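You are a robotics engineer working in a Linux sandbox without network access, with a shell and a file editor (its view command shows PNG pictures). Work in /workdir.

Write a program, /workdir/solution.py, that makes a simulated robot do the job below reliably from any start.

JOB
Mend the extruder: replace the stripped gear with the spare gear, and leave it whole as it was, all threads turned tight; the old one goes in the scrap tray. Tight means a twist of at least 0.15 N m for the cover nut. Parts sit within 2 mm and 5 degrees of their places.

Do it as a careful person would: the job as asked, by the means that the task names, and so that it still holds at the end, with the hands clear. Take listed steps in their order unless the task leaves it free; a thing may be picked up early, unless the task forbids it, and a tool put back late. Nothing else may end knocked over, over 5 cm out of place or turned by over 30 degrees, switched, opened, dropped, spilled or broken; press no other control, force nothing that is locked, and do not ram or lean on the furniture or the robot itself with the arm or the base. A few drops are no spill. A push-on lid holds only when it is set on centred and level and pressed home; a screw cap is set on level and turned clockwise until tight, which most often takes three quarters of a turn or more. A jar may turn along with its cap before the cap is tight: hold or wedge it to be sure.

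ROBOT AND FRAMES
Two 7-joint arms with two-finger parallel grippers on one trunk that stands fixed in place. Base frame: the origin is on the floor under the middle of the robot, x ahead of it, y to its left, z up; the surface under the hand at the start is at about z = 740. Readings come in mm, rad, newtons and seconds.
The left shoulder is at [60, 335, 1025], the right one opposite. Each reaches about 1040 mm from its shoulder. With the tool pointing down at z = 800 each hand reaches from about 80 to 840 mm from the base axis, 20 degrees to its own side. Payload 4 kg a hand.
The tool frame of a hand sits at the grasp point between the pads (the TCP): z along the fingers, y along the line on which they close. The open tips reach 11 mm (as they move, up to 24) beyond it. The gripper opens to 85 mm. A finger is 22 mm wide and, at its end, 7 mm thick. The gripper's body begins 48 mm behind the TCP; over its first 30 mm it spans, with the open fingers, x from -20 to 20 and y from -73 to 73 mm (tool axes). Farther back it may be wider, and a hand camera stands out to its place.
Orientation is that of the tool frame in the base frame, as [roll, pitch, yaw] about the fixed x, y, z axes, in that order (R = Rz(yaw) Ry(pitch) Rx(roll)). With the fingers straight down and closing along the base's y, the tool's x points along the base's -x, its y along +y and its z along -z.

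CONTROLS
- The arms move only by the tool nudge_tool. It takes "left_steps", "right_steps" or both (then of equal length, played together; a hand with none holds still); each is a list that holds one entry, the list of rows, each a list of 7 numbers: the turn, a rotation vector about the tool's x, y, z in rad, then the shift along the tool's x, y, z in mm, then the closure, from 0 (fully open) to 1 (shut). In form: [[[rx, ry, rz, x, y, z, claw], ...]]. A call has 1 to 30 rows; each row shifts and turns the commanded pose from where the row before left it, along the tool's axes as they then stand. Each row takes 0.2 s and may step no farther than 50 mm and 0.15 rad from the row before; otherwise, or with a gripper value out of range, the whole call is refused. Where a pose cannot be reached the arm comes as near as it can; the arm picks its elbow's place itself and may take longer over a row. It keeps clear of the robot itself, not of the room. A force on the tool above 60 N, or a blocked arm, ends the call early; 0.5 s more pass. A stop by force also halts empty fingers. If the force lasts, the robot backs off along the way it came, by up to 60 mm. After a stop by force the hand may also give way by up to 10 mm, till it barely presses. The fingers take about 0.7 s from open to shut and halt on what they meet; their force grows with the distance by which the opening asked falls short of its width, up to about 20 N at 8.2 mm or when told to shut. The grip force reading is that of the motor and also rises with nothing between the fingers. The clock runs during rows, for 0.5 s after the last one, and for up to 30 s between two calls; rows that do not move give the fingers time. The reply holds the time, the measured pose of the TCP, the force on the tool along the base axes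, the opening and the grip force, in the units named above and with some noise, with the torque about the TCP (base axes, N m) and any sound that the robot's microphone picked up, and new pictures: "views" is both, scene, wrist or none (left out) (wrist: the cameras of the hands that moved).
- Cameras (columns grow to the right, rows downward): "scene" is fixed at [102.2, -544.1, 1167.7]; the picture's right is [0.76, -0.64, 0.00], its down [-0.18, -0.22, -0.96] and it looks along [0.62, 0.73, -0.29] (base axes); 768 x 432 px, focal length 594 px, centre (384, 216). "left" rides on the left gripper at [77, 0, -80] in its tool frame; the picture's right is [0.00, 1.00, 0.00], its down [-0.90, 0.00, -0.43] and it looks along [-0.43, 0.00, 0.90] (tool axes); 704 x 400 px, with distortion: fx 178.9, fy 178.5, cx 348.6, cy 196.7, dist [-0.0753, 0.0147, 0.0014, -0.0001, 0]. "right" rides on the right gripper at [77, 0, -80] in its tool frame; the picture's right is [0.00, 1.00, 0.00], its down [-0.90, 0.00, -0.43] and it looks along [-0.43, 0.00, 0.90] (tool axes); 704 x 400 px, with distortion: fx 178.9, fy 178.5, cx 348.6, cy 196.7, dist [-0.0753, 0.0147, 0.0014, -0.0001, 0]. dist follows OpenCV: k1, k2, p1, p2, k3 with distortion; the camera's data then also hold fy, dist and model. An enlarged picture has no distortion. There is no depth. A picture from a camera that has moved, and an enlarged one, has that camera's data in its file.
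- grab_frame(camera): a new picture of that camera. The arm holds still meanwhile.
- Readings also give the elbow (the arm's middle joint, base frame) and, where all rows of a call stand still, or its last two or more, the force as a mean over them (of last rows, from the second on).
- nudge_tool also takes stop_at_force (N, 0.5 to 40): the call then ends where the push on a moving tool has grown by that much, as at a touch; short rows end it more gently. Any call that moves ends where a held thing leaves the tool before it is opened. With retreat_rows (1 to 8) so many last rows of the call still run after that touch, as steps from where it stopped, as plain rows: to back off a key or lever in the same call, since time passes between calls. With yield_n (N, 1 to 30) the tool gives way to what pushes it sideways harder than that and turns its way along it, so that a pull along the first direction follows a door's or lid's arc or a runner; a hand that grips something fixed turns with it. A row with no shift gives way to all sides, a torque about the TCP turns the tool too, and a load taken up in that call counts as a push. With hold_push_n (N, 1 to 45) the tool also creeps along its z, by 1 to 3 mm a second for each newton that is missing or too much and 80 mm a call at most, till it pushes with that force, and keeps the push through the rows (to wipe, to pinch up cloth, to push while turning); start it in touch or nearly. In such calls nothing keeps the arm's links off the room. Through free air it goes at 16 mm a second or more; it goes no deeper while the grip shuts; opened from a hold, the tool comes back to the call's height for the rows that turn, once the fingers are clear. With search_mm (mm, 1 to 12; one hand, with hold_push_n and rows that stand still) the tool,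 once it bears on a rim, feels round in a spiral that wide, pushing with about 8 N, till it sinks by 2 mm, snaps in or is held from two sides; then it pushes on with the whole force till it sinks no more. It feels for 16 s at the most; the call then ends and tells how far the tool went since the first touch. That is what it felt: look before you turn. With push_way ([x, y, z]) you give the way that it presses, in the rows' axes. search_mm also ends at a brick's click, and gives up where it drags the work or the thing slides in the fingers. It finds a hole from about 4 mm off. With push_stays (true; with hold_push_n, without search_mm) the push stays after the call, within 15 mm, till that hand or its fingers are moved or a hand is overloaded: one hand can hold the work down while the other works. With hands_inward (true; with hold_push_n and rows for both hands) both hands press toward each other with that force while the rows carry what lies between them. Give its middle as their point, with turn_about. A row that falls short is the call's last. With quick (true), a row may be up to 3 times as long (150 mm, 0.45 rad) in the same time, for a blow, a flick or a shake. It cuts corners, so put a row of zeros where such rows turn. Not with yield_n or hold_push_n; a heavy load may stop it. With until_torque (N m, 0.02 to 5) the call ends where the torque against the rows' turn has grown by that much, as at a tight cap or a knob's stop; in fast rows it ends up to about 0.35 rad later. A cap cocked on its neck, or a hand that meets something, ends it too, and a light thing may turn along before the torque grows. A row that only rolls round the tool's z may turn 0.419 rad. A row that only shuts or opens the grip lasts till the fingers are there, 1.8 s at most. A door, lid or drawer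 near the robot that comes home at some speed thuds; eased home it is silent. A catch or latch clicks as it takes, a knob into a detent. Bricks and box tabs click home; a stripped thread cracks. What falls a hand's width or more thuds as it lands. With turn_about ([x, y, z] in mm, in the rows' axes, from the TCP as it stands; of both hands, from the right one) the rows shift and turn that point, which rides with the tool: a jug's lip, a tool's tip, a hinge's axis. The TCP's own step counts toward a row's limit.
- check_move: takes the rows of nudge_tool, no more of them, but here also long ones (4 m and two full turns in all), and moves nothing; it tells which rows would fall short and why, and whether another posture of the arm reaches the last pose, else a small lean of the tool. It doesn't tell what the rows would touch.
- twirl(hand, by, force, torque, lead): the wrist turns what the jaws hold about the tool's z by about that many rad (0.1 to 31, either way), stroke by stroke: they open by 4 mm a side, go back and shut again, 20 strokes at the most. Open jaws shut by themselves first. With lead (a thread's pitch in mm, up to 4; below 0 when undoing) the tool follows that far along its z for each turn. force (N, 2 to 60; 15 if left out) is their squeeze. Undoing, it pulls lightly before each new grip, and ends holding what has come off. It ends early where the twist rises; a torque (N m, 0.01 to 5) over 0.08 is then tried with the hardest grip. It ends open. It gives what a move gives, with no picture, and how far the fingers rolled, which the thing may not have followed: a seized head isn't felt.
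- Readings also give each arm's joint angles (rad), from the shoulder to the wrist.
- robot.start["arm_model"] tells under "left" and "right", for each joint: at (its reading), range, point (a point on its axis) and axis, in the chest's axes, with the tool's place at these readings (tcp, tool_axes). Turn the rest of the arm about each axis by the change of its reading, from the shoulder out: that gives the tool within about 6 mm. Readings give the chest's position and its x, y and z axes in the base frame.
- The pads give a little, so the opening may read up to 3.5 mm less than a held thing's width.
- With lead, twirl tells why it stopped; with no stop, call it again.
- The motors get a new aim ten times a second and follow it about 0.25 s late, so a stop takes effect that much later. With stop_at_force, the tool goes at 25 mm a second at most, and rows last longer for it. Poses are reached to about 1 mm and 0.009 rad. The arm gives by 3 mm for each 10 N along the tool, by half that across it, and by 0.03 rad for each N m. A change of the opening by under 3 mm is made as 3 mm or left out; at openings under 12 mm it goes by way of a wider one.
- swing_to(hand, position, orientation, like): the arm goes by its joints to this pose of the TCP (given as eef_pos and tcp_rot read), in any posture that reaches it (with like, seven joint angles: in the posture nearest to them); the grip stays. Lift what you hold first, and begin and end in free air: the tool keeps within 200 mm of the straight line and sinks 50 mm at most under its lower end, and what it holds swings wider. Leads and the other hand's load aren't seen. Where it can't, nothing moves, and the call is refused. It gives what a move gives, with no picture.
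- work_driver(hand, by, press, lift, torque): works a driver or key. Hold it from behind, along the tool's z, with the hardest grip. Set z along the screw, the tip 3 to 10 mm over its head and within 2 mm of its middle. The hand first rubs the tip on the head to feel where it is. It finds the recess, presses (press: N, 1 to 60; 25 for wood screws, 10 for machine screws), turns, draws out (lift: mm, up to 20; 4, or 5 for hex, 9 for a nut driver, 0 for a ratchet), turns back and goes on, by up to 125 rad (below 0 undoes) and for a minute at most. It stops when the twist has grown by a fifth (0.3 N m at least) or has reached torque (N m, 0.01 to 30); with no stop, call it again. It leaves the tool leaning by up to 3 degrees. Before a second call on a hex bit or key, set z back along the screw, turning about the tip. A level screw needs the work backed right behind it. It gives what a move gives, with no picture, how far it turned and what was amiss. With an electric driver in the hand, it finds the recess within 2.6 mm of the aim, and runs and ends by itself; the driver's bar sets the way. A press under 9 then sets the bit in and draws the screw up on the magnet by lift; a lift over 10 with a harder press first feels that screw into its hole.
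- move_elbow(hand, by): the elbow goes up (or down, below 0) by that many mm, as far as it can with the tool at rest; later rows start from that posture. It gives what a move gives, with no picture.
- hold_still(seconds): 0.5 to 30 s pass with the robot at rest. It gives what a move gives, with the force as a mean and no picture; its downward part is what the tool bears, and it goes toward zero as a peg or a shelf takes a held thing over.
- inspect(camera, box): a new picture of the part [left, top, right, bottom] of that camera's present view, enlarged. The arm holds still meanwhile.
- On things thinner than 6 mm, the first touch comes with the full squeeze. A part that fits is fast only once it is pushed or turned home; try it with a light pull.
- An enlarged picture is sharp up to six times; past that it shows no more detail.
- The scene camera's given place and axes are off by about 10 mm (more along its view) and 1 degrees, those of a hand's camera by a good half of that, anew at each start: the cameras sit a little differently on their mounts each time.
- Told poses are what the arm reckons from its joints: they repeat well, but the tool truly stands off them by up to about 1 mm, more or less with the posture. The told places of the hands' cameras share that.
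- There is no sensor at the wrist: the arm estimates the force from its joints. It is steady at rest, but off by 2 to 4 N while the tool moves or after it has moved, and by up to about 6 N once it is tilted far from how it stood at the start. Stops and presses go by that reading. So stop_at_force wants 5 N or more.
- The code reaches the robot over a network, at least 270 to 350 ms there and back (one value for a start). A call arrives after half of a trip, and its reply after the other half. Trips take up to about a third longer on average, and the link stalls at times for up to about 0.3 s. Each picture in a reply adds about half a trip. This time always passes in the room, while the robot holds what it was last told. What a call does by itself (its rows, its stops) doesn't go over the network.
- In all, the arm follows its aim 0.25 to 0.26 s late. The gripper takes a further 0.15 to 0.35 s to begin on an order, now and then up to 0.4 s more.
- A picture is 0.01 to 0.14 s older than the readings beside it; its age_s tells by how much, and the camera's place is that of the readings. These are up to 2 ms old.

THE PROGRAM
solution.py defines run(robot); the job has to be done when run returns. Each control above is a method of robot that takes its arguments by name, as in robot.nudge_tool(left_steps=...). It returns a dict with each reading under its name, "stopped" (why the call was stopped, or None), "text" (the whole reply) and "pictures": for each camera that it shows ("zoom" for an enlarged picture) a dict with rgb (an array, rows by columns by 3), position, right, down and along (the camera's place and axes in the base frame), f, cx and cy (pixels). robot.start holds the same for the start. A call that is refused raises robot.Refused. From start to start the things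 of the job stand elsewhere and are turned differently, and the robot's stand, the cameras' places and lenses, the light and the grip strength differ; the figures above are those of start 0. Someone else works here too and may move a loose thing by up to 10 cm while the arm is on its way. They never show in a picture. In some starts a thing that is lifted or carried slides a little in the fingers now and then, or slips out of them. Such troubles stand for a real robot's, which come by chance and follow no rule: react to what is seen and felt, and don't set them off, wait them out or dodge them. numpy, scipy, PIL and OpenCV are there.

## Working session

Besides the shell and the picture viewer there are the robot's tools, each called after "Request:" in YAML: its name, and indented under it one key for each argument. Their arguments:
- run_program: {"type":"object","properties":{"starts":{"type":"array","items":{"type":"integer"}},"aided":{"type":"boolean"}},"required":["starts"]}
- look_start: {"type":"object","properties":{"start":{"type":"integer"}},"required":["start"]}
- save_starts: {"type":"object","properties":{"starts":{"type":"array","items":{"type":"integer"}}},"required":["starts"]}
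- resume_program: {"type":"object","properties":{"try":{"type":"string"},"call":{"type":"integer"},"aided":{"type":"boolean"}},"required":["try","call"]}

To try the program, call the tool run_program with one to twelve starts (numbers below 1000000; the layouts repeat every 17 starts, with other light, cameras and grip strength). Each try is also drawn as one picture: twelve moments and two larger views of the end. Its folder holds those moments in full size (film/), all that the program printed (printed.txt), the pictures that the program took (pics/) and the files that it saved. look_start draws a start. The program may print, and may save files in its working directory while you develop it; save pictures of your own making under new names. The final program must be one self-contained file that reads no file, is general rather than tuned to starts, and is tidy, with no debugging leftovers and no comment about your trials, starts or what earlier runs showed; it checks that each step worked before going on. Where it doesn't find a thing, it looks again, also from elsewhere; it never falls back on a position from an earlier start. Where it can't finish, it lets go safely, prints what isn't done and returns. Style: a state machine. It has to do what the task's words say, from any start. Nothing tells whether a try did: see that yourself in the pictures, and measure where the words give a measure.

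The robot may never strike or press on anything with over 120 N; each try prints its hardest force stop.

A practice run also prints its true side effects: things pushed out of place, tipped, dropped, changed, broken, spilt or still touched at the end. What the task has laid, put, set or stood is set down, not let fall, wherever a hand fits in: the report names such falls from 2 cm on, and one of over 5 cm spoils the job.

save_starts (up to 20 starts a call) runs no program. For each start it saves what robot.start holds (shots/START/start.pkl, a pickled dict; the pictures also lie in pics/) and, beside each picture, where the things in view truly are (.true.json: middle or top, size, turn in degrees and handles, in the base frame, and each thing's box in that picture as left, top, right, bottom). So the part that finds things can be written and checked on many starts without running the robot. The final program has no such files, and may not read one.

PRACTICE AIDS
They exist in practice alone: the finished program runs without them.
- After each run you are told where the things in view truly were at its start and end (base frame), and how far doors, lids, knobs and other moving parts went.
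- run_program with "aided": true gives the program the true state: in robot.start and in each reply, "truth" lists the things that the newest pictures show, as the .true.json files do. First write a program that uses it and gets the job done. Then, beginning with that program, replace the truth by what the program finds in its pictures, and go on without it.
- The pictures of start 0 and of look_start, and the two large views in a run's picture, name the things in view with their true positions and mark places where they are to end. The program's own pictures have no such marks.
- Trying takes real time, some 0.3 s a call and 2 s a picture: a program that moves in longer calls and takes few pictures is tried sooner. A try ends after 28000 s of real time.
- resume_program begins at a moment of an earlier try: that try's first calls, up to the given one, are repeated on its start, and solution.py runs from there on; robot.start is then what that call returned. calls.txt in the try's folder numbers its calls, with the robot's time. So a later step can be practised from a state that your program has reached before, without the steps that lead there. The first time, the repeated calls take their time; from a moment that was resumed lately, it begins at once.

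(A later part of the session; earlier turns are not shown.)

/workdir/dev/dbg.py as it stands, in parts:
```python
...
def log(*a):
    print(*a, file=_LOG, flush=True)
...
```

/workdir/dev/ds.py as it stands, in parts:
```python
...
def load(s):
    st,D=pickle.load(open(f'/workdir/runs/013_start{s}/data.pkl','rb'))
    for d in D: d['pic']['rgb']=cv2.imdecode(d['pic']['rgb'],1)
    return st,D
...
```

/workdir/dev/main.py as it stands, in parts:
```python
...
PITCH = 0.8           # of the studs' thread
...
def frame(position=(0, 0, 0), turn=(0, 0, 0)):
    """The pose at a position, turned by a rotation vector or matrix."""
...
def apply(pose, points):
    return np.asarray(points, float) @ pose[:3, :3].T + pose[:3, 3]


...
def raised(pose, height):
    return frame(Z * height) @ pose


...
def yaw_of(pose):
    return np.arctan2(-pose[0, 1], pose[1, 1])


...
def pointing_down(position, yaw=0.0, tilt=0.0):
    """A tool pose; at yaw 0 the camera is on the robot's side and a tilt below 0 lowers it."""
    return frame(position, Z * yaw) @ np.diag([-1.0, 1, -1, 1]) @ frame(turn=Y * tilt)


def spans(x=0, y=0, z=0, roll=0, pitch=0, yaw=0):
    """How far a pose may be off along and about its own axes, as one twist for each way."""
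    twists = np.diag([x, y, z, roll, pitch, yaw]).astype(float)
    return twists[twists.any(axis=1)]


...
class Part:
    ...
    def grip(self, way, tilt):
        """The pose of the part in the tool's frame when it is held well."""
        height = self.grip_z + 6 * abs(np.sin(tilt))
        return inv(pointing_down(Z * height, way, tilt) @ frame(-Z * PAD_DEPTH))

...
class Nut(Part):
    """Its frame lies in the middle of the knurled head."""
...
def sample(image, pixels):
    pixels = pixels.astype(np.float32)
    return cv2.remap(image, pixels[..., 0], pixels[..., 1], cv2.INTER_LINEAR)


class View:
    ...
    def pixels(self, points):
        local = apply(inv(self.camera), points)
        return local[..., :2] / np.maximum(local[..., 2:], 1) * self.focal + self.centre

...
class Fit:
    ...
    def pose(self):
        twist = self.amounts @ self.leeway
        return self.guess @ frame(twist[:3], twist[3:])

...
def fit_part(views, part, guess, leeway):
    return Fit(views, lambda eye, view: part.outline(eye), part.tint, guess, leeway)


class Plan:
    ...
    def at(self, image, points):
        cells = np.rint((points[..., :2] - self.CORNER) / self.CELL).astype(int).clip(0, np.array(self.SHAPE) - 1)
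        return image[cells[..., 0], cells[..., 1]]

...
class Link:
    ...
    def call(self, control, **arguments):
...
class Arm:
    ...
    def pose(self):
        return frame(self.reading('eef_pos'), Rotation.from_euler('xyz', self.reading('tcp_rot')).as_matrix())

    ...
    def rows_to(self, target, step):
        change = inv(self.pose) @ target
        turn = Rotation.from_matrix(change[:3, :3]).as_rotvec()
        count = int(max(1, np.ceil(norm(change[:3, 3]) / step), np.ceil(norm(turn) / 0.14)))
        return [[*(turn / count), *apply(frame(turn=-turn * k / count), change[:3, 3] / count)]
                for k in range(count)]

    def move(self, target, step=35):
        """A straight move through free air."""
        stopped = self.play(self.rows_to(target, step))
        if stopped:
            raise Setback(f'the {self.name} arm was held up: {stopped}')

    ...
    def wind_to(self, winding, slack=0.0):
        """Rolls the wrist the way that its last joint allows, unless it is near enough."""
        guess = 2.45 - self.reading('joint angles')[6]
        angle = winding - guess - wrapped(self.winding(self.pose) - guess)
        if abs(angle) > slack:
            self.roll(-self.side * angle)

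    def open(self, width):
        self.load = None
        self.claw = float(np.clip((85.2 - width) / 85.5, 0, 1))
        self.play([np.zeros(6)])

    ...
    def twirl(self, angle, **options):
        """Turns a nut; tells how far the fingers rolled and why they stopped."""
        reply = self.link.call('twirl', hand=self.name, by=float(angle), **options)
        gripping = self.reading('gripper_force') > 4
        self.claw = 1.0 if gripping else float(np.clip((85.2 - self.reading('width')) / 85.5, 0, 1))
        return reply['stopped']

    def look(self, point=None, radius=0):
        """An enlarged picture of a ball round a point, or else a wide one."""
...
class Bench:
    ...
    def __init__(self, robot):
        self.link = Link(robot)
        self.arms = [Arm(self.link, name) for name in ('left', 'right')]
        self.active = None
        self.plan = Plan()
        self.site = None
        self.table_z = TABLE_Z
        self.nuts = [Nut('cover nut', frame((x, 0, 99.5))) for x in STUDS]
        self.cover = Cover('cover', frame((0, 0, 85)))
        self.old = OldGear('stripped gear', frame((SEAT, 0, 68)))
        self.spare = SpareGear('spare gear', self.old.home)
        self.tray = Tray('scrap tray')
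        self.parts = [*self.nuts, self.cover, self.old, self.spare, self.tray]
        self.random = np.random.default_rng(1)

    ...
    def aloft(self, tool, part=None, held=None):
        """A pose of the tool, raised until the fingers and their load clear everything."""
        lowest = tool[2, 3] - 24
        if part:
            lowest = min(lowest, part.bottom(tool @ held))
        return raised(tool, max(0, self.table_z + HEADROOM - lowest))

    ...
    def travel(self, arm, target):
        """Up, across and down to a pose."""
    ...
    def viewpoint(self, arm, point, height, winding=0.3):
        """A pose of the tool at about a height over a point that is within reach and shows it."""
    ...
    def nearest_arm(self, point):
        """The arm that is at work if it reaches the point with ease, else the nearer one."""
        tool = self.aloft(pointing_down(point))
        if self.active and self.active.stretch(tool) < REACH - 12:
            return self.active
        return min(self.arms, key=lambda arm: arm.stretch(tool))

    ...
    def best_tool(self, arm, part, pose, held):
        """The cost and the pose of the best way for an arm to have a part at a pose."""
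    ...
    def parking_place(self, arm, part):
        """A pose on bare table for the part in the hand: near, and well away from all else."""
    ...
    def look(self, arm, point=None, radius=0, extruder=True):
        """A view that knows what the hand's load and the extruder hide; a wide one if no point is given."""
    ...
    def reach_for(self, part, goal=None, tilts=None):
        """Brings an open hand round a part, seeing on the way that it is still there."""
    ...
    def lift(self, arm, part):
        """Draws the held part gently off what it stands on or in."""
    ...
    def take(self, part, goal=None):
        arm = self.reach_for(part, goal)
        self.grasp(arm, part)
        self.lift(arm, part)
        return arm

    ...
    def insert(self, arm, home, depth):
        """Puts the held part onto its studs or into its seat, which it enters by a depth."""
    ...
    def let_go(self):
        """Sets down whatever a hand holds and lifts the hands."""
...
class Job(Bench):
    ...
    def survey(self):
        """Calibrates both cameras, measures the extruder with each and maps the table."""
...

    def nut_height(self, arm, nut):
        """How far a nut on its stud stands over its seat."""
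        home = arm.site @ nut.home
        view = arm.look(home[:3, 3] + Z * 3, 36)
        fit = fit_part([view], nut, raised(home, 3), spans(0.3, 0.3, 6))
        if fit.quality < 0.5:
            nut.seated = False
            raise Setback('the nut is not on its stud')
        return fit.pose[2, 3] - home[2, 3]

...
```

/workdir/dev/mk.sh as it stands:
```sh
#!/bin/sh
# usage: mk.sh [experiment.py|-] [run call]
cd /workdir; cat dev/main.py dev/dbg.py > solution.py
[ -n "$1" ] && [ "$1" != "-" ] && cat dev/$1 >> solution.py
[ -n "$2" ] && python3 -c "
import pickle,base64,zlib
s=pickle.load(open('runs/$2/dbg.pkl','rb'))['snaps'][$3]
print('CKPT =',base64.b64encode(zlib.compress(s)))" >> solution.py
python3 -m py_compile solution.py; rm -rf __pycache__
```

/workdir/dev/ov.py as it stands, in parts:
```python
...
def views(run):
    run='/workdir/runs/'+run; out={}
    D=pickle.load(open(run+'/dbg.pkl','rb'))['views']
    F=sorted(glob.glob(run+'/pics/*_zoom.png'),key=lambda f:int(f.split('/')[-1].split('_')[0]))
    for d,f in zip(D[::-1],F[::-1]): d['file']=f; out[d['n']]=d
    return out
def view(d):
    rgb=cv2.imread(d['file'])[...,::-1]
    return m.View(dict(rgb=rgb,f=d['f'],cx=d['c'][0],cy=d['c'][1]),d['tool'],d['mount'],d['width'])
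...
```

View /workdir/dev/m.png

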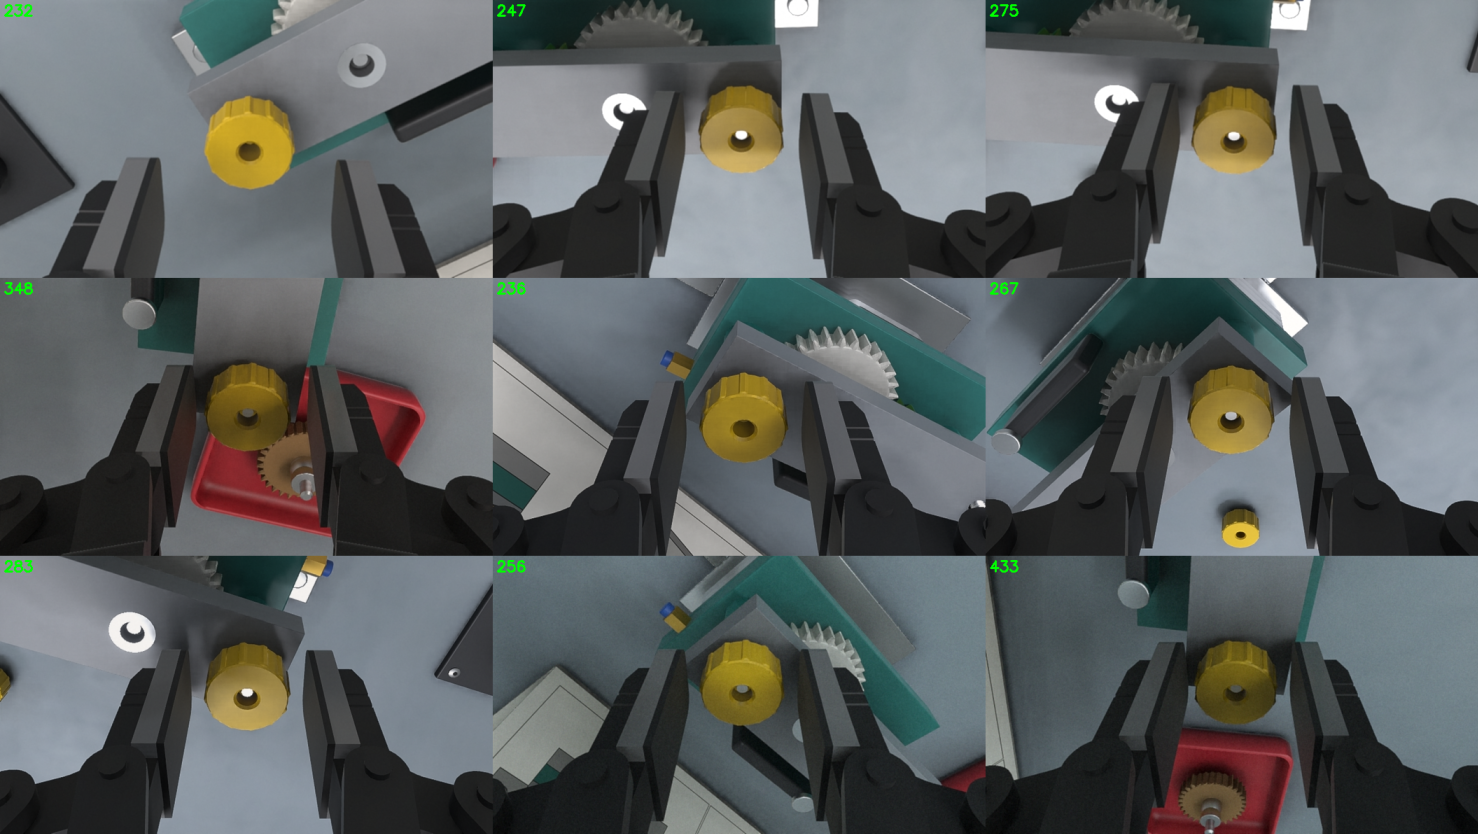

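```bash
cd /workdir/dev; cat > t5.py <<'E'
import main as m, numpy as np, cv2
from main import *
from ov import views, view
nut=Nut('n')
def ribs(v,pose):
    eye=apply(inv(pose),v.camera[:3,3]); back=np.arctan2(-eye[1],-eye[0])
    ang=back+np.linspace(-1.2,1.2,97); rad=np.linspace(10,12.4,25)
    pts=np.dstack([np.outer(rad,np.cos(ang)),np.outer(rad,np.sin(ang)),np.full((25,97),4.5)])
    im=sample(cv2.GaussianBlur(v.rgb@np.float32(nut.tint),(0,0),0.8),v.pixels(apply(pose,pts)))
    sl=(im[:-1]-im[1:]).clip(0)**3
    r=(sl*(rad[:-1,None]+.05)).sum(0)/(sl.sum(0)+1e-6)
    A=np.column_stack([np.cos(12*ang),np.sin(12*ang),np.ones(97),np.cos(ang),np.sin(ang),np.cos(2*ang),np.sin(2*ang)])
    c=np.linalg.lstsq(A,r,rcond=None)[0]
    return complex(c[0],c[1]),np.std(r-A@c)
for run in ('017_start0','017_start3','017_start7'):
    V=views(run)
    for n in sorted(V):
        d=V[n]
        if 'nut_height' not in d['where']: continue
        v=view(d); name,g,l,p,q=d['fits'][0]
        f=fit_part([v],nut,g,spans(1.5,1.5,6)); p2=f.pose
        t=min((t for t in d['truth'] if t['name']=='cover nut'),key=lambda t:norm(np.array(t['centre'])-p[:3,3]))
        c,s=ribs(v,p2)
        print(run,n,'q %.2f %.2f'%(q,f.quality),'err',(p[:3,3]-t['centre']-Z*2.5).round(1),(p2[:3,3]-t['centre']-Z*2.5).round(1),'amp %.3f res %.3f'%(abs(c),s),'phase err %.1f'%((np.degrees(np.angle(c)/12+yaw_of(p2))-t['yaw']+15)%30-15))
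E
python3 t5.py
```

```text
017_start0 232 q 0.72 0.73 err [ 0.4  0.2 -0.1] [ 0.7 -0.  -0.7] amp 0.116 res 0.062 phase err 0.6
017_start0 237 q 0.72 0.72 err [ 0.3 -0.7  0.8] [ 0.4 -0.5  0.6] amp 0.060 res 0.059 phase err 0.1
017_start0 242 q 0.73 0.72 err [0.4 0.2 0.9] [0.8 0.3 0.4] amp 0.089 res 0.051 phase err -0.7
017_start0 247 q 0.78 0.79 err [0.4 0.2 0.2] [0.7 0.2 0.6] amp 0.101 res 0.053 phase err 0.1
017_start0 275 q 0.80 0.80 err [0.3 0.2 0.4] [0.3 0.2 0.4] amp 0.093 res 0.054 phase err -0.5
017_start0 305 q 0.74 0.73 err [ 0.2 -0.2 -0.2] [ 0.3 -0.1 -0.5] amp 0.128 res 0.065 phase err 0.0
017_start0 310 q 0.71 0.72 err [ 0.1 -0.4  0. ] [ 0.5 -0.7 -0.6] amp 0.066 res 0.062 phase err -0.2
017_start0 315 q 0.72 0.73 err [ 0.2  0.8 -0. ] [ 0.4  0.7 -0.3] amp 0.066 res 0.068 phase err 0.6
017_start0 320 q 0.76 0.75 err [ 0.2 -0.2  0.2] [ 0.4 -0.1 -0.1] amp 0.067 res 0.038 phase err 1.7
017_start0 348 q 0.68 0.71 err [ 0.5 -0.2  0.1] [ 0.6 -0.2  0.1] amp 0.131 res 0.209 phase err 10.7
017_start3 231 q 0.72 0.73 err [-0.4 -0.9 -1.1] [-0.2 -1.1 -1.5] amp 0.112 res 0.065 phase err 0.2
017_start3 236 q 0.49 0.70 err [-0.5 -0.5  1.8] [0.3 0.4 0.4] amp 0.073 res 0.046 phase err -0.5
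017_start3 257 q 0.72 0.73 err [-0.5 -0.9 -0.4] [-0.6 -1.  -0.3] amp 0.118 res 0.068 phase err 0.6
017_start3 262 q 0.51 0.69 err [-0.4 -0.5  1.4] [0.2 0.4 0.2] amp 0.075 res 0.048 phase err 0.1
017_start3 267 q 0.71 0.75 err [-0.1 -0.4  0.2] [-0.2 -0.1 -0.2] amp 0.086 res 0.051 phase err -0.9
017_start3 283 q 0.77 0.77 err [-0.4 -0.5 -0.3] [-0.4 -0.5 -0.2] amp 0.104 res 0.057 phase err 0.1
017_start3 312 q 0.72 0.72 err [-0.5 -1.  -1.6] [-0.6 -1.1 -1.6] amp 0.107 res 0.069 phase err 1.1
017_start3 317 q 0.51 0.70 err [-0.5 -0.6  0.2] [-0.   0.5 -1.1] amp 0.080 res 0.042 phase err -0.7
017_start3 322 q 0.41 0.67 err [-0.7 -0.5  1.9] [-0.   0.8  0.1] amp 0.086 res 0.050 phase err 0.4
017_start7 241 q 0.78 0.78 err [ 0.1  0.6 -0.3] [ 0.1  0.6 -0.2] amp 0.109 res 0.066 phase err 0.2
017_start7 246 q 0.73 0.76 err [0.2 0.4 0.1] [ 0.5  0.1 -0.4] amp 0.074 res 0.042 phase err 0.3
017_start7 251 q 0.75 0.78 err [0.2 0.5 0.2] [ 0.5  0.2 -0.1] amp 0.084 res 0.049 phase err 0.5
017_start7 256 q 0.77 0.78 err [ 0.1  0.7 -0. ] [ 0.1  0.8 -0.2] amp 0.081 res 0.043 phase err -1.1
017_start7 302 q 0.76 0.77 err [0.1 0.5 0.6] [-0.1  0.5  0.3] amp 0.115 res 0.056 phase err -0.3
017_start7 307 q 0.72 0.78 err [-0.   0.5  0.3] [-0.6  0.6 -0.4] amp 0.089 res 0.051 phase err 0.4
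017_start7 323 q 0.71 0.73 err [0.1 0.5 0.1] [-0.3  0.7 -0.4] amp 0.074 res 0.043 phase err -0.5
017_start7 352 q 0.79 0.78 err [ 0.2  0.5 -0.5] [ 0.4  0.5 -0.7] amp 0.108 res 0.063 phase err 0.1
017_start7 357 q 0.73 0.75 err [ 0.1  0.5 -0.4] [ 0.3  0.3 -0.7] amp 0.078 res 0.052 phase err -0.5
017_start7 362 q 0.76 0.77 err [ 0.1  0.4 -0.4] [ 0.2  0.2 -0.6] amp 0.058 res 0.070 phase err 1.1
017_start7 408 q 0.80 0.83 err [-0.   0.6  0.8] [-0.5  0.7  0.1] amp 0.128 res 0.061 phase err 0.4
017_start7 413 q 0.74 0.73 err [0.1 0.4 0.1] [ 0.1  0.1 -0. ] amp 0.050 res 0.047 phase err 0.8
017_start7 433 q 0.73 0.72 err [-0.   0.6 -0.1] [-0.3  0.9 -0.4] amp 0.059 res 0.040 phase err -1.7
```

```bash
cd /workdir; for s in 4 8; do echo == $s; awk '/^[0-9]+ t/{t=$2} /TRUTH spare/{print t,$0}' runs/017_start$s/log.txt | cut -c1-100 | tail -32; done; python3 - <<'E'
import pickle,sys
sys.path.insert(0,'/workdir/dev')
for r in ('015_start1','016_start6','016_start8'):
    print(r,[l.strip() for l in open(f'/workdir/runs/{r}/log.txt') if 'TRUTH cover nut' in l][-3:])
E
```

```text
== 4
t988       TRUTH spare gear [812.0, -56.0, 759.0] yaw -179.0 tilt 23
t998       TRUTH spare gear [813.0, -55.0, 759.0] yaw -179.0 tilt 23
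t998       TRUTH spare gear [813.0, -54.0, 759.0] yaw -179.0 tilt 23
t998       TRUTH spare gear [813.0, -53.0, 759.0] yaw -179.0 tilt 23
t998       TRUTH spare gear [813.0, -52.0, 759.0] yaw -179.0 tilt 23
t998       TRUTH spare gear [813.0, -51.0, 759.0] yaw -179.0 tilt 23
t1017       TRUTH spare gear [814.0, -48.0, 759.0] yaw -179.0 tilt 23
t1017       TRUTH spare gear [814.0, -47.0, 759.0] yaw -179.0 tilt 23
t1017       TRUTH spare gear [814.0, -46.0, 759.0] yaw -179.0 tilt 23
t1017       TRUTH spare gear [814.0, -45.0, 759.0] yaw -179.0 tilt 23
t1017       TRUTH spare gear [814.0, -44.0, 759.0] yaw -179.0 tilt 23
t1037       TRUTH spare gear [815.0, -40.0, 759.0] yaw -179.0 tilt 23
t1037       TRUTH spare gear [815.0, -39.0, 759.0] yaw -179.0 tilt 23
t1058       TRUTH spare gear [816.0, -32.0, 759.0] yaw -179.0 tilt 23
t1058       TRUTH spare gear [816.0, -31.0, 759.0] yaw -179.0 tilt 23
t1058       TRUTH spare gear [817.0, -30.0, 759.0] yaw -179.0 tilt 23
t1058       TRUTH spare gear [817.0, -29.0, 759.0] yaw -179.0 tilt 23
t1058       TRUTH spare gear [817.0, -28.0, 759.0] yaw -179.0 tilt 23
t1079       TRUTH spare gear [817.0, -24.0, 759.0] yaw -179.0 tilt 23
t1079       TRUTH spare gear [818.0, -23.0, 759.0] yaw -179.0 tilt 23
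t1079       TRUTH spare gear [818.0, -22.0, 759.0] yaw -179.0 tilt 23
t1089       TRUTH spare gear [818.0, -20.0, 759.0] yaw -179.0 tilt 23
t1089       TRUTH spare gear [818.0, -19.0, 759.0] yaw -179.0 tilt 23
t1096       TRUTH spare gear [819.0, -18.0, 759.0] yaw -179.0 tilt 23
t1096       TRUTH spare gear [819.0, -17.0, 759.0] yaw -179.0 tilt 23
t1096       TRUTH spare gear [819.0, -16.0, 759.0] yaw -179.0 tilt 23
t1096       TRUTH spare gear [819.0, -15.0, 759.0] yaw -179.0 tilt 23
t1109       TRUTH spare gear [819.0, -13.0, 759.0] yaw -179.0 tilt 23
t1109       TRUTH spare gear [819.0, -12.0, 759.0] yaw -179.0 tilt 23
t1109       TRUTH spare gear [820.0, -11.0, 759.0] yaw -179.0 tilt 23
t1109       TRUTH spare gear [820.0, -10.0, 759.0] yaw -179.0 tilt 23
t1109       TRUTH spare gear [820.0, -9.0, 759.0] yaw -179.0 tilt 23
== 8
t1026       TRUTH spare gear [724.0, -258.0, 759.0] yaw -35.0 tilt 23
t1026       TRUTH spare gear [724.0, -259.0, 759.0] yaw -35.0 tilt 23
t1045       TRUTH spare gear [724.0, -263.0, 759.0] yaw -35.0 tilt 23
t1045       TRUTH spare gear [724.0, -264.0, 759.0] yaw -35.0 tilt 23
t1045       TRUTH spare gear [724.0, -265.0, 759.0] yaw -35.0 tilt 23
t1045       TRUTH spare gear [724.0, -266.0, 759.0] yaw -35.0 tilt 23
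t1045       TRUTH spare gear [724.0, -267.0, 759.0] yaw -35.0 tilt 23
t1063       TRUTH spare gear [724.0, -270.0, 759.0] yaw -35.0 tilt 23
t1063       TRUTH spare gear [724.0, -271.0, 759.0] yaw -35.0 tilt 23
t1063       TRUTH spare gear [724.0, -272.0, 759.0] yaw -35.0 tilt 23
t1063       TRUTH spare gear [724.0, -273.0, 759.0] yaw -35.0 tilt 23
t1089       TRUTH spare gear [724.0, -279.0, 759.0] yaw -35.0 tilt 23
t1089       TRUTH spare gear [724.0, -281.0, 759.0] yaw -35.0 tilt 23
t1089       TRUTH spare gear [724.0, -282.0, 759.0] yaw -35.0 tilt 23
t1089       TRUTH spare gear [724.0, -283.0, 759.0] yaw -35.0 tilt 23
t1089       TRUTH spare gear [724.0, -284.0, 759.0] yaw -35.0 tilt 23
t1110       TRUTH spare gear [723.0, -288.0, 759.0] yaw -35.0 tilt 23
t1110       TRUTH spare gear [723.0, -289.0, 759.0] yaw -35.0 tilt 23
t1120       TRUTH spare gear [723.0, -291.0, 759.0] yaw -35.0 tilt 23
t1120       TRUTH spare gear [723.0, -292.0, 759.0] yaw -35.0 tilt 23
t1120       TRUTH spare gear [723.0, -293.0, 759.0] yaw -35.0 tilt 23
t1120       TRUTH spare gear [723.0, -294.0, 759.0] yaw -35.0 tilt 23
t1120       TRUTH spare gear [723.0, -295.0, 759.0] yaw -35.0 tilt 23
t1135       TRUTH spare gear [723.0, -296.0, 759.0] yaw -35.0 tilt 23
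t1135       TRUTH spare gear [723.0, -298.0, 759.0] yaw -35.0 tilt 23
t1135       TRUTH spare gear [723.0, -299.0, 759.0] yaw -35.0 tilt 23
t1135       TRUTH spare gear [723.0, -300.0, 759.0] yaw -35.0 tilt 23
t1135       TRUTH spare gear [723.0, -301.0, 759.0] yaw -35.0 tilt 23
t1152       TRUTH spare gear [723.0, -303.0, 759.0] yaw -35.0 tilt 23
t1152       TRUTH spare gear [723.0, -304.0, 759.0] yaw -35.0 tilt 23
t1152       TRUTH spare gear [723.0, -305.0, 759.0] yaw -35.0 tilt 23
t1152       TRUTH spare gear [723.0, -306.0, 759.0] yaw -35.0 tilt 23
015_start1 ['TRUTH cover nut [455.0, -117.0, 880.0] yaw -90.0 tilt 0', 'TRUTH cover nut [455.0, -116.0, 774.0] yaw -91.0 tilt 0', 'TRUTH cover nut [456.0, -116.0, 747.0] yaw -90.0 tilt 0']
016_start6 ['TRUTH cover nut [507.0, -90.0, 880.0] yaw -90.0 tilt 0', 'TRUTH cover nut [507.0, -90.0, 774.0] yaw -90.0 tilt 1', 'TRUTH cover nut [507.0, -90.0, 747.0] yaw -90.0 tilt 0']
016_start8 ['TRUTH cover nut [506.0, -74.0, 747.0] yaw -90.0 tilt 0', 'TRUTH cover nut [512.0, 40.0, 882.0] yaw -90.0 tilt 1', 'TRUTH cover nut [513.0, 41.0, 775.0] yaw -90.0 tilt 1']
```

```bash
cd /workdir/dev; python3 - <<'E'
from ov import *
for r in ('017_start4','017_start8'):
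    V=views(r)
    print(r,[(n,V[n]['where'].split('>')[-2:],round(V[n]['f'])) for n in sorted(V) if n>160][:14])
E
python3 ov.py raw x.7 017_start4 171 177 181 017_start8 165 171 175 2>&1 | tail -1
```

```text
017_start4 [(161, ['measure', 'look'], 859), (164, ['measure', 'look'], 595), (171, ['lift', 'look'], 237), (178, ['measure', 'look'], 558), (181, ['search', 'look'], 237), (183, ['measure', 'look'], 892), (185, ['measure', 'look'], 974), (187, ['measure', 'look'], 999), (190, ['search', 'look'], 237), (192, ['measure', 'look'], 997), (194, ['measure', 'look'], 908), (198, ['search', 'look'], 237), (200, ['measure', 'look'], 909), (202, ['measure', 'look'], 934)]
017_start8 [(165, ['lift', 'look'], 237), (171, ['measure', 'look'], 632), (174, ['search', 'look'], 237), (176, ['measure', 'look'], 841), (178, ['measure', 'look'], 904), (180, ['measure', 'look'], 936), (182, ['measure', 'look'], 909), (184, ['measure', 'look'], 940), (187, ['search', 'look'], 237), (189, ['measure', 'look'], 907), (191, ['measure', 'look'], 971), (193, ['measure', 'look'], 940), (195, ['measure', 'look'], 955), (197, ['measure', 'look'], 979)]
KeyError: 177
```

```bash
cd /workdir; for s in 4 8; do echo == $s; awk '/^[0-9]+ t/{t=$2} /TRUTH spare/{print t,$0}' runs/017_start$s/log.txt | cut -c1-100 | awk 'NR<=8 || NR%14==0' | sed 's/ *TRUTH spare gear//'; done; cd dev; python3 ov.py raw x.7 017_start4 181 183 185 017_start8 174 176 187 2>&1 | tail -1
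```

```text
== 4
t8 [790.0, -192.0, 759.0] yaw 173.0 tilt 0
t661 [790.0, -192.0, 759.0] yaw 173.0 tilt 1
t673 [793.0, -176.0, 759.0] yaw -179.0 tilt 23
t677 [794.0, -175.0, 759.0] yaw -179.0 tilt 23
t677 [794.0, -174.0, 759.0] yaw -179.0 tilt 23
t677 [794.0, -173.0, 759.0] yaw -179.0 tilt 23
t688 [794.0, -171.0, 759.0] yaw -179.0 tilt 23
t688 [794.0, -170.0, 759.0] yaw -179.0 tilt 23
t712 [796.0, -162.0, 759.0] yaw -179.0 tilt 23
t770 [799.0, -138.0, 759.0] yaw -179.0 tilt 23
t812 [802.0, -122.0, 759.0] yaw -179.0 tilt 23
t856 [805.0, -105.0, 759.0] yaw -179.0 tilt 23
t935 [809.0, -79.0, 759.0] yaw -179.0 tilt 23
t978 [812.0, -62.0, 759.0] yaw -179.0 tilt 23
t1017 [814.0, -44.0, 759.0] yaw -179.0 tilt 23
t1096 [819.0, -17.0, 759.0] yaw -179.0 tilt 23
== 8
t6 [707.0, 11.0, 759.0] yaw -39.0 tilt 0
t653 [723.0, -115.0, 759.0] yaw -35.0 tilt 23
t657 [723.0, -116.0, 759.0] yaw -35.0 tilt 23
t657 [723.0, -117.0, 759.0] yaw -35.0 tilt 23
t657 [723.0, -118.0, 759.0] yaw -35.0 tilt 23
t657 [723.0, -119.0, 759.0] yaw -35.0 tilt 23
t657 [723.0, -120.0, 759.0] yaw -35.0 tilt 23
t672 [723.0, -122.0, 759.0] yaw -35.0 tilt 23
t690 [723.0, -130.0, 759.0] yaw -35.0 tilt 23
t737 [723.0, -149.0, 759.0] yaw -35.0 tilt 23
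t807 [723.0, -174.0, 759.0] yaw -35.0 tilt 23
t849 [723.0, -192.0, 759.0] yaw -35.0 tilt 23
t903 [723.0, -212.0, 759.0] yaw -35.0 tilt 23
t969 [724.0, -236.0, 759.0] yaw -35.0 tilt 23
t1026 [724.0, -255.0, 759.0] yaw -35.0 tilt 23
t1089 [724.0, -279.0, 759.0] yaw -35.0 tilt 23
t1135 [723.0, -299.0, 759.0] yaw -35.0 tilt 23
```

View /workdir/dev/m.png

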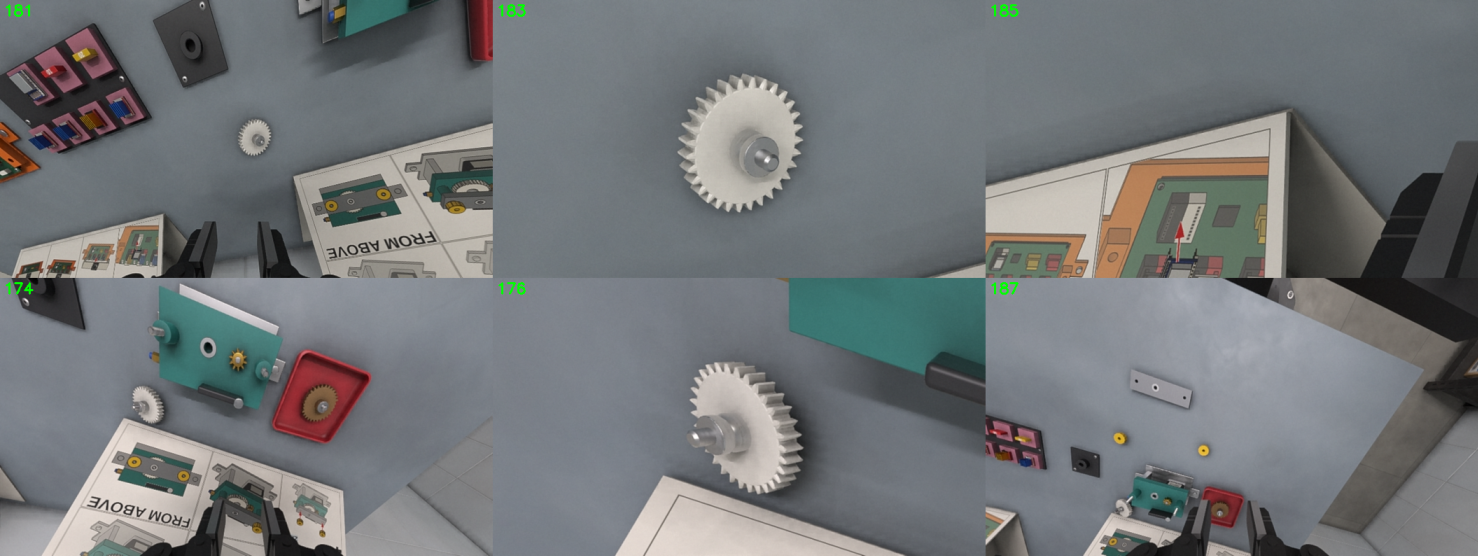

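```bash
cd /workdir/dev; python3 - <<'E'
import pickle,numpy as np
st=pickle.load(open('/workdir/shots/0/start.pkl','rb'))
for j in st['arm_model']['right']['joints'] if 'joints' in st['arm_model']['right'] else st['arm_model']['right'].items(): print(j)
E
cat > x2.py <<'E'
def experiment(job, state):
    rnd = np.random.default_rng(int(abs(job.link.readings['left_eef_pos'][0] * 1000 + job.link.readings['right_eef_pos'][1] * 10)))
    job.survey()
    names = {'cover': 'extruder cover'}
    def drop(arm, part, forced):
        goal = job.parking_place(arm, part)
        if forced:
            tilt = rnd.uniform(0.7, 1.45)
            over = pointing_down((470, 60 * arm.side + rnd.uniform(-60, 60), job.table_z + 190), -1.2 * arm.side + 3.14 * arm.side, tilt)
            over = pointing_down(goal[:3, 3] * [1, 1, 0] + [-20, 0, job.table_z + 150], 2.2 * arm.side, 0)
            job.travel(arm, over); over = over @ frame(turn=Y * tilt); arm.move(over)
            arm.move(raised(over, -rnd.uniform(0, 60)))
            arm.open(part.opening + 10); arm.move(raised(arm.pose, 60)); arm.move(arm.pose @ frame(turn=-Y * tilt))
            how = 'forced %.2f' % tilt
        else:
            tool = job.best_tool(arm, part, goal if part is not job.spare else job.site @ part.home, part.held)[1]
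            if tool is None: tool = frame(X * -100) @ arm.pose
            over = job.aloft(tool, part, part.held)
            arm.wind_to(arm.winding(over), slack=1.5)
            rows = [[*map(float, r), 1.0] for r in arm.rows_to(over, 35)]
            rows = [[0.0] * 6 + [1.0]] * 4 + rows + [[0.0] * 6 + [1.0]] * 2
            k = int(rnd.integers(0, len(rows) - 4))
            arm.claw = float(np.clip((85.2 - part.width - 4) / 85.5, 0, 1)); arm.load = None
            for r in rows[k:]: r[6] = arm.claw
            job.link.call('nudge_tool', **{f'{arm.name}_steps': [rows[:30]]})
            how = 'natural %d/%d' % (k, len(rows))
        arm.open(part.opening); at = arm.pose[:3, 3] * [1, 1, 0] + Z * job.table_z
        part.pose = None
        others = [p.pose[:3, 3] for p in job.nuts if p is not part and p.pose is not None and part in job.nuts]
        def where(view):
            c = [t for t in view.truth if t['name'] == names.get(part.name, part.name) and 'centre' in t and all(norm(np.array(t['centre']) - o) > 8 for o in others)]
            return c[0] if c else None
        t = None
        for point, height, winding in ((at + X * 30, 200, .3), (job.site[:3, 3] + X * 70, 220, .3), (job.site[:3, 3] - X * 130, 280, .3)):
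            job.travel(arm, job.viewpoint(arm, point, height, winding)); t = where(job.look(arm))
            if t: break
        log('DROP', part.name, how, 'from', at.round(), t); print(part.name, how, t and (t['centre'], t['tilt']))
        if not t: return
        p = np.array(t['centre']); part.pose = frame(p)
        job.look(arm, p + rnd.uniform(-6, 6, 3), max(48, part.radius + 20))
        a = job.nearest_arm(p)
        for winding in (0.3, 2.0):
            job.travel(a, job.viewpoint(a, p, 80, winding)); t = where(job.look(a, p + rnd.uniform(-3, 3, 3), max(40, part.radius + 16))) or t
            p = np.array(t['centre'])
        part.pose = frame(p); log('DROPPED', part.name, t)
    for part in (*job.nuts, job.cover, job.old, job.spare):
        try:
            if part in job.nuts:
                arm = job.reach_for(part, tilts=(0.0,))
                for _ in range(5):
                    stopped = arm.twirl(-31, lead=-PITCH, force=25)
                    if stopped and 'come off' in stopped: break
                arm.claw = 1.0; arm.load, part.held = part, part.grip(0.0, 0.0); job.lift(arm, part)
            else:
                arm = job.take(part)
            drop(arm, part, part is not job.cover and rnd.random() < 0.5)
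        except Setback as s:
            print(part.name, 'setback', s); job.let_go()
E
./mk.sh x2.py
```

```text
('at', [-0.36669, 0.32393, -1.03009, 1.48144, 0.27803, 1.49034, 2.47837])
('range', [[-3.05433, 3.05433], [-2.19911, 2.19911], [-3.05433, 3.05433], [0.03491, 2.53073], [-3.05433, 3.05433], [-2.04204, 2.04204], [-3.05433, 3.05433]])
('point', [[60.0, -330.0, -128.4], [58.1, -335.0, 0.0], [118.3, -365.0, 199.4], [177.1, -384.0, 400.6], [337.4, -251.4, 386.0], [420.5, -186.3, 377.7], [420.8, -186.1, 210.2]])
('axis', [[0.0, 0.0, 1.0], [0.3585, 0.9335, 0.0], [-0.2971, 0.1141, -0.948], [-0.5743, 0.7719, 0.2728], [-0.7863, -0.6128, 0.0786], [-0.6148, 0.7887, -0.0008], [-0.0019, -0.0005, 1.0]])
('slides', [False, False, False, False, False, False, False])
('tcp', [421.0, -186.0, 68.2])
('tool_axes', [[-1.0, 0.0012, -0.0019], [0.0012, 1.0, 0.0005], [0.0019, 0.0005, -1.0]])
```

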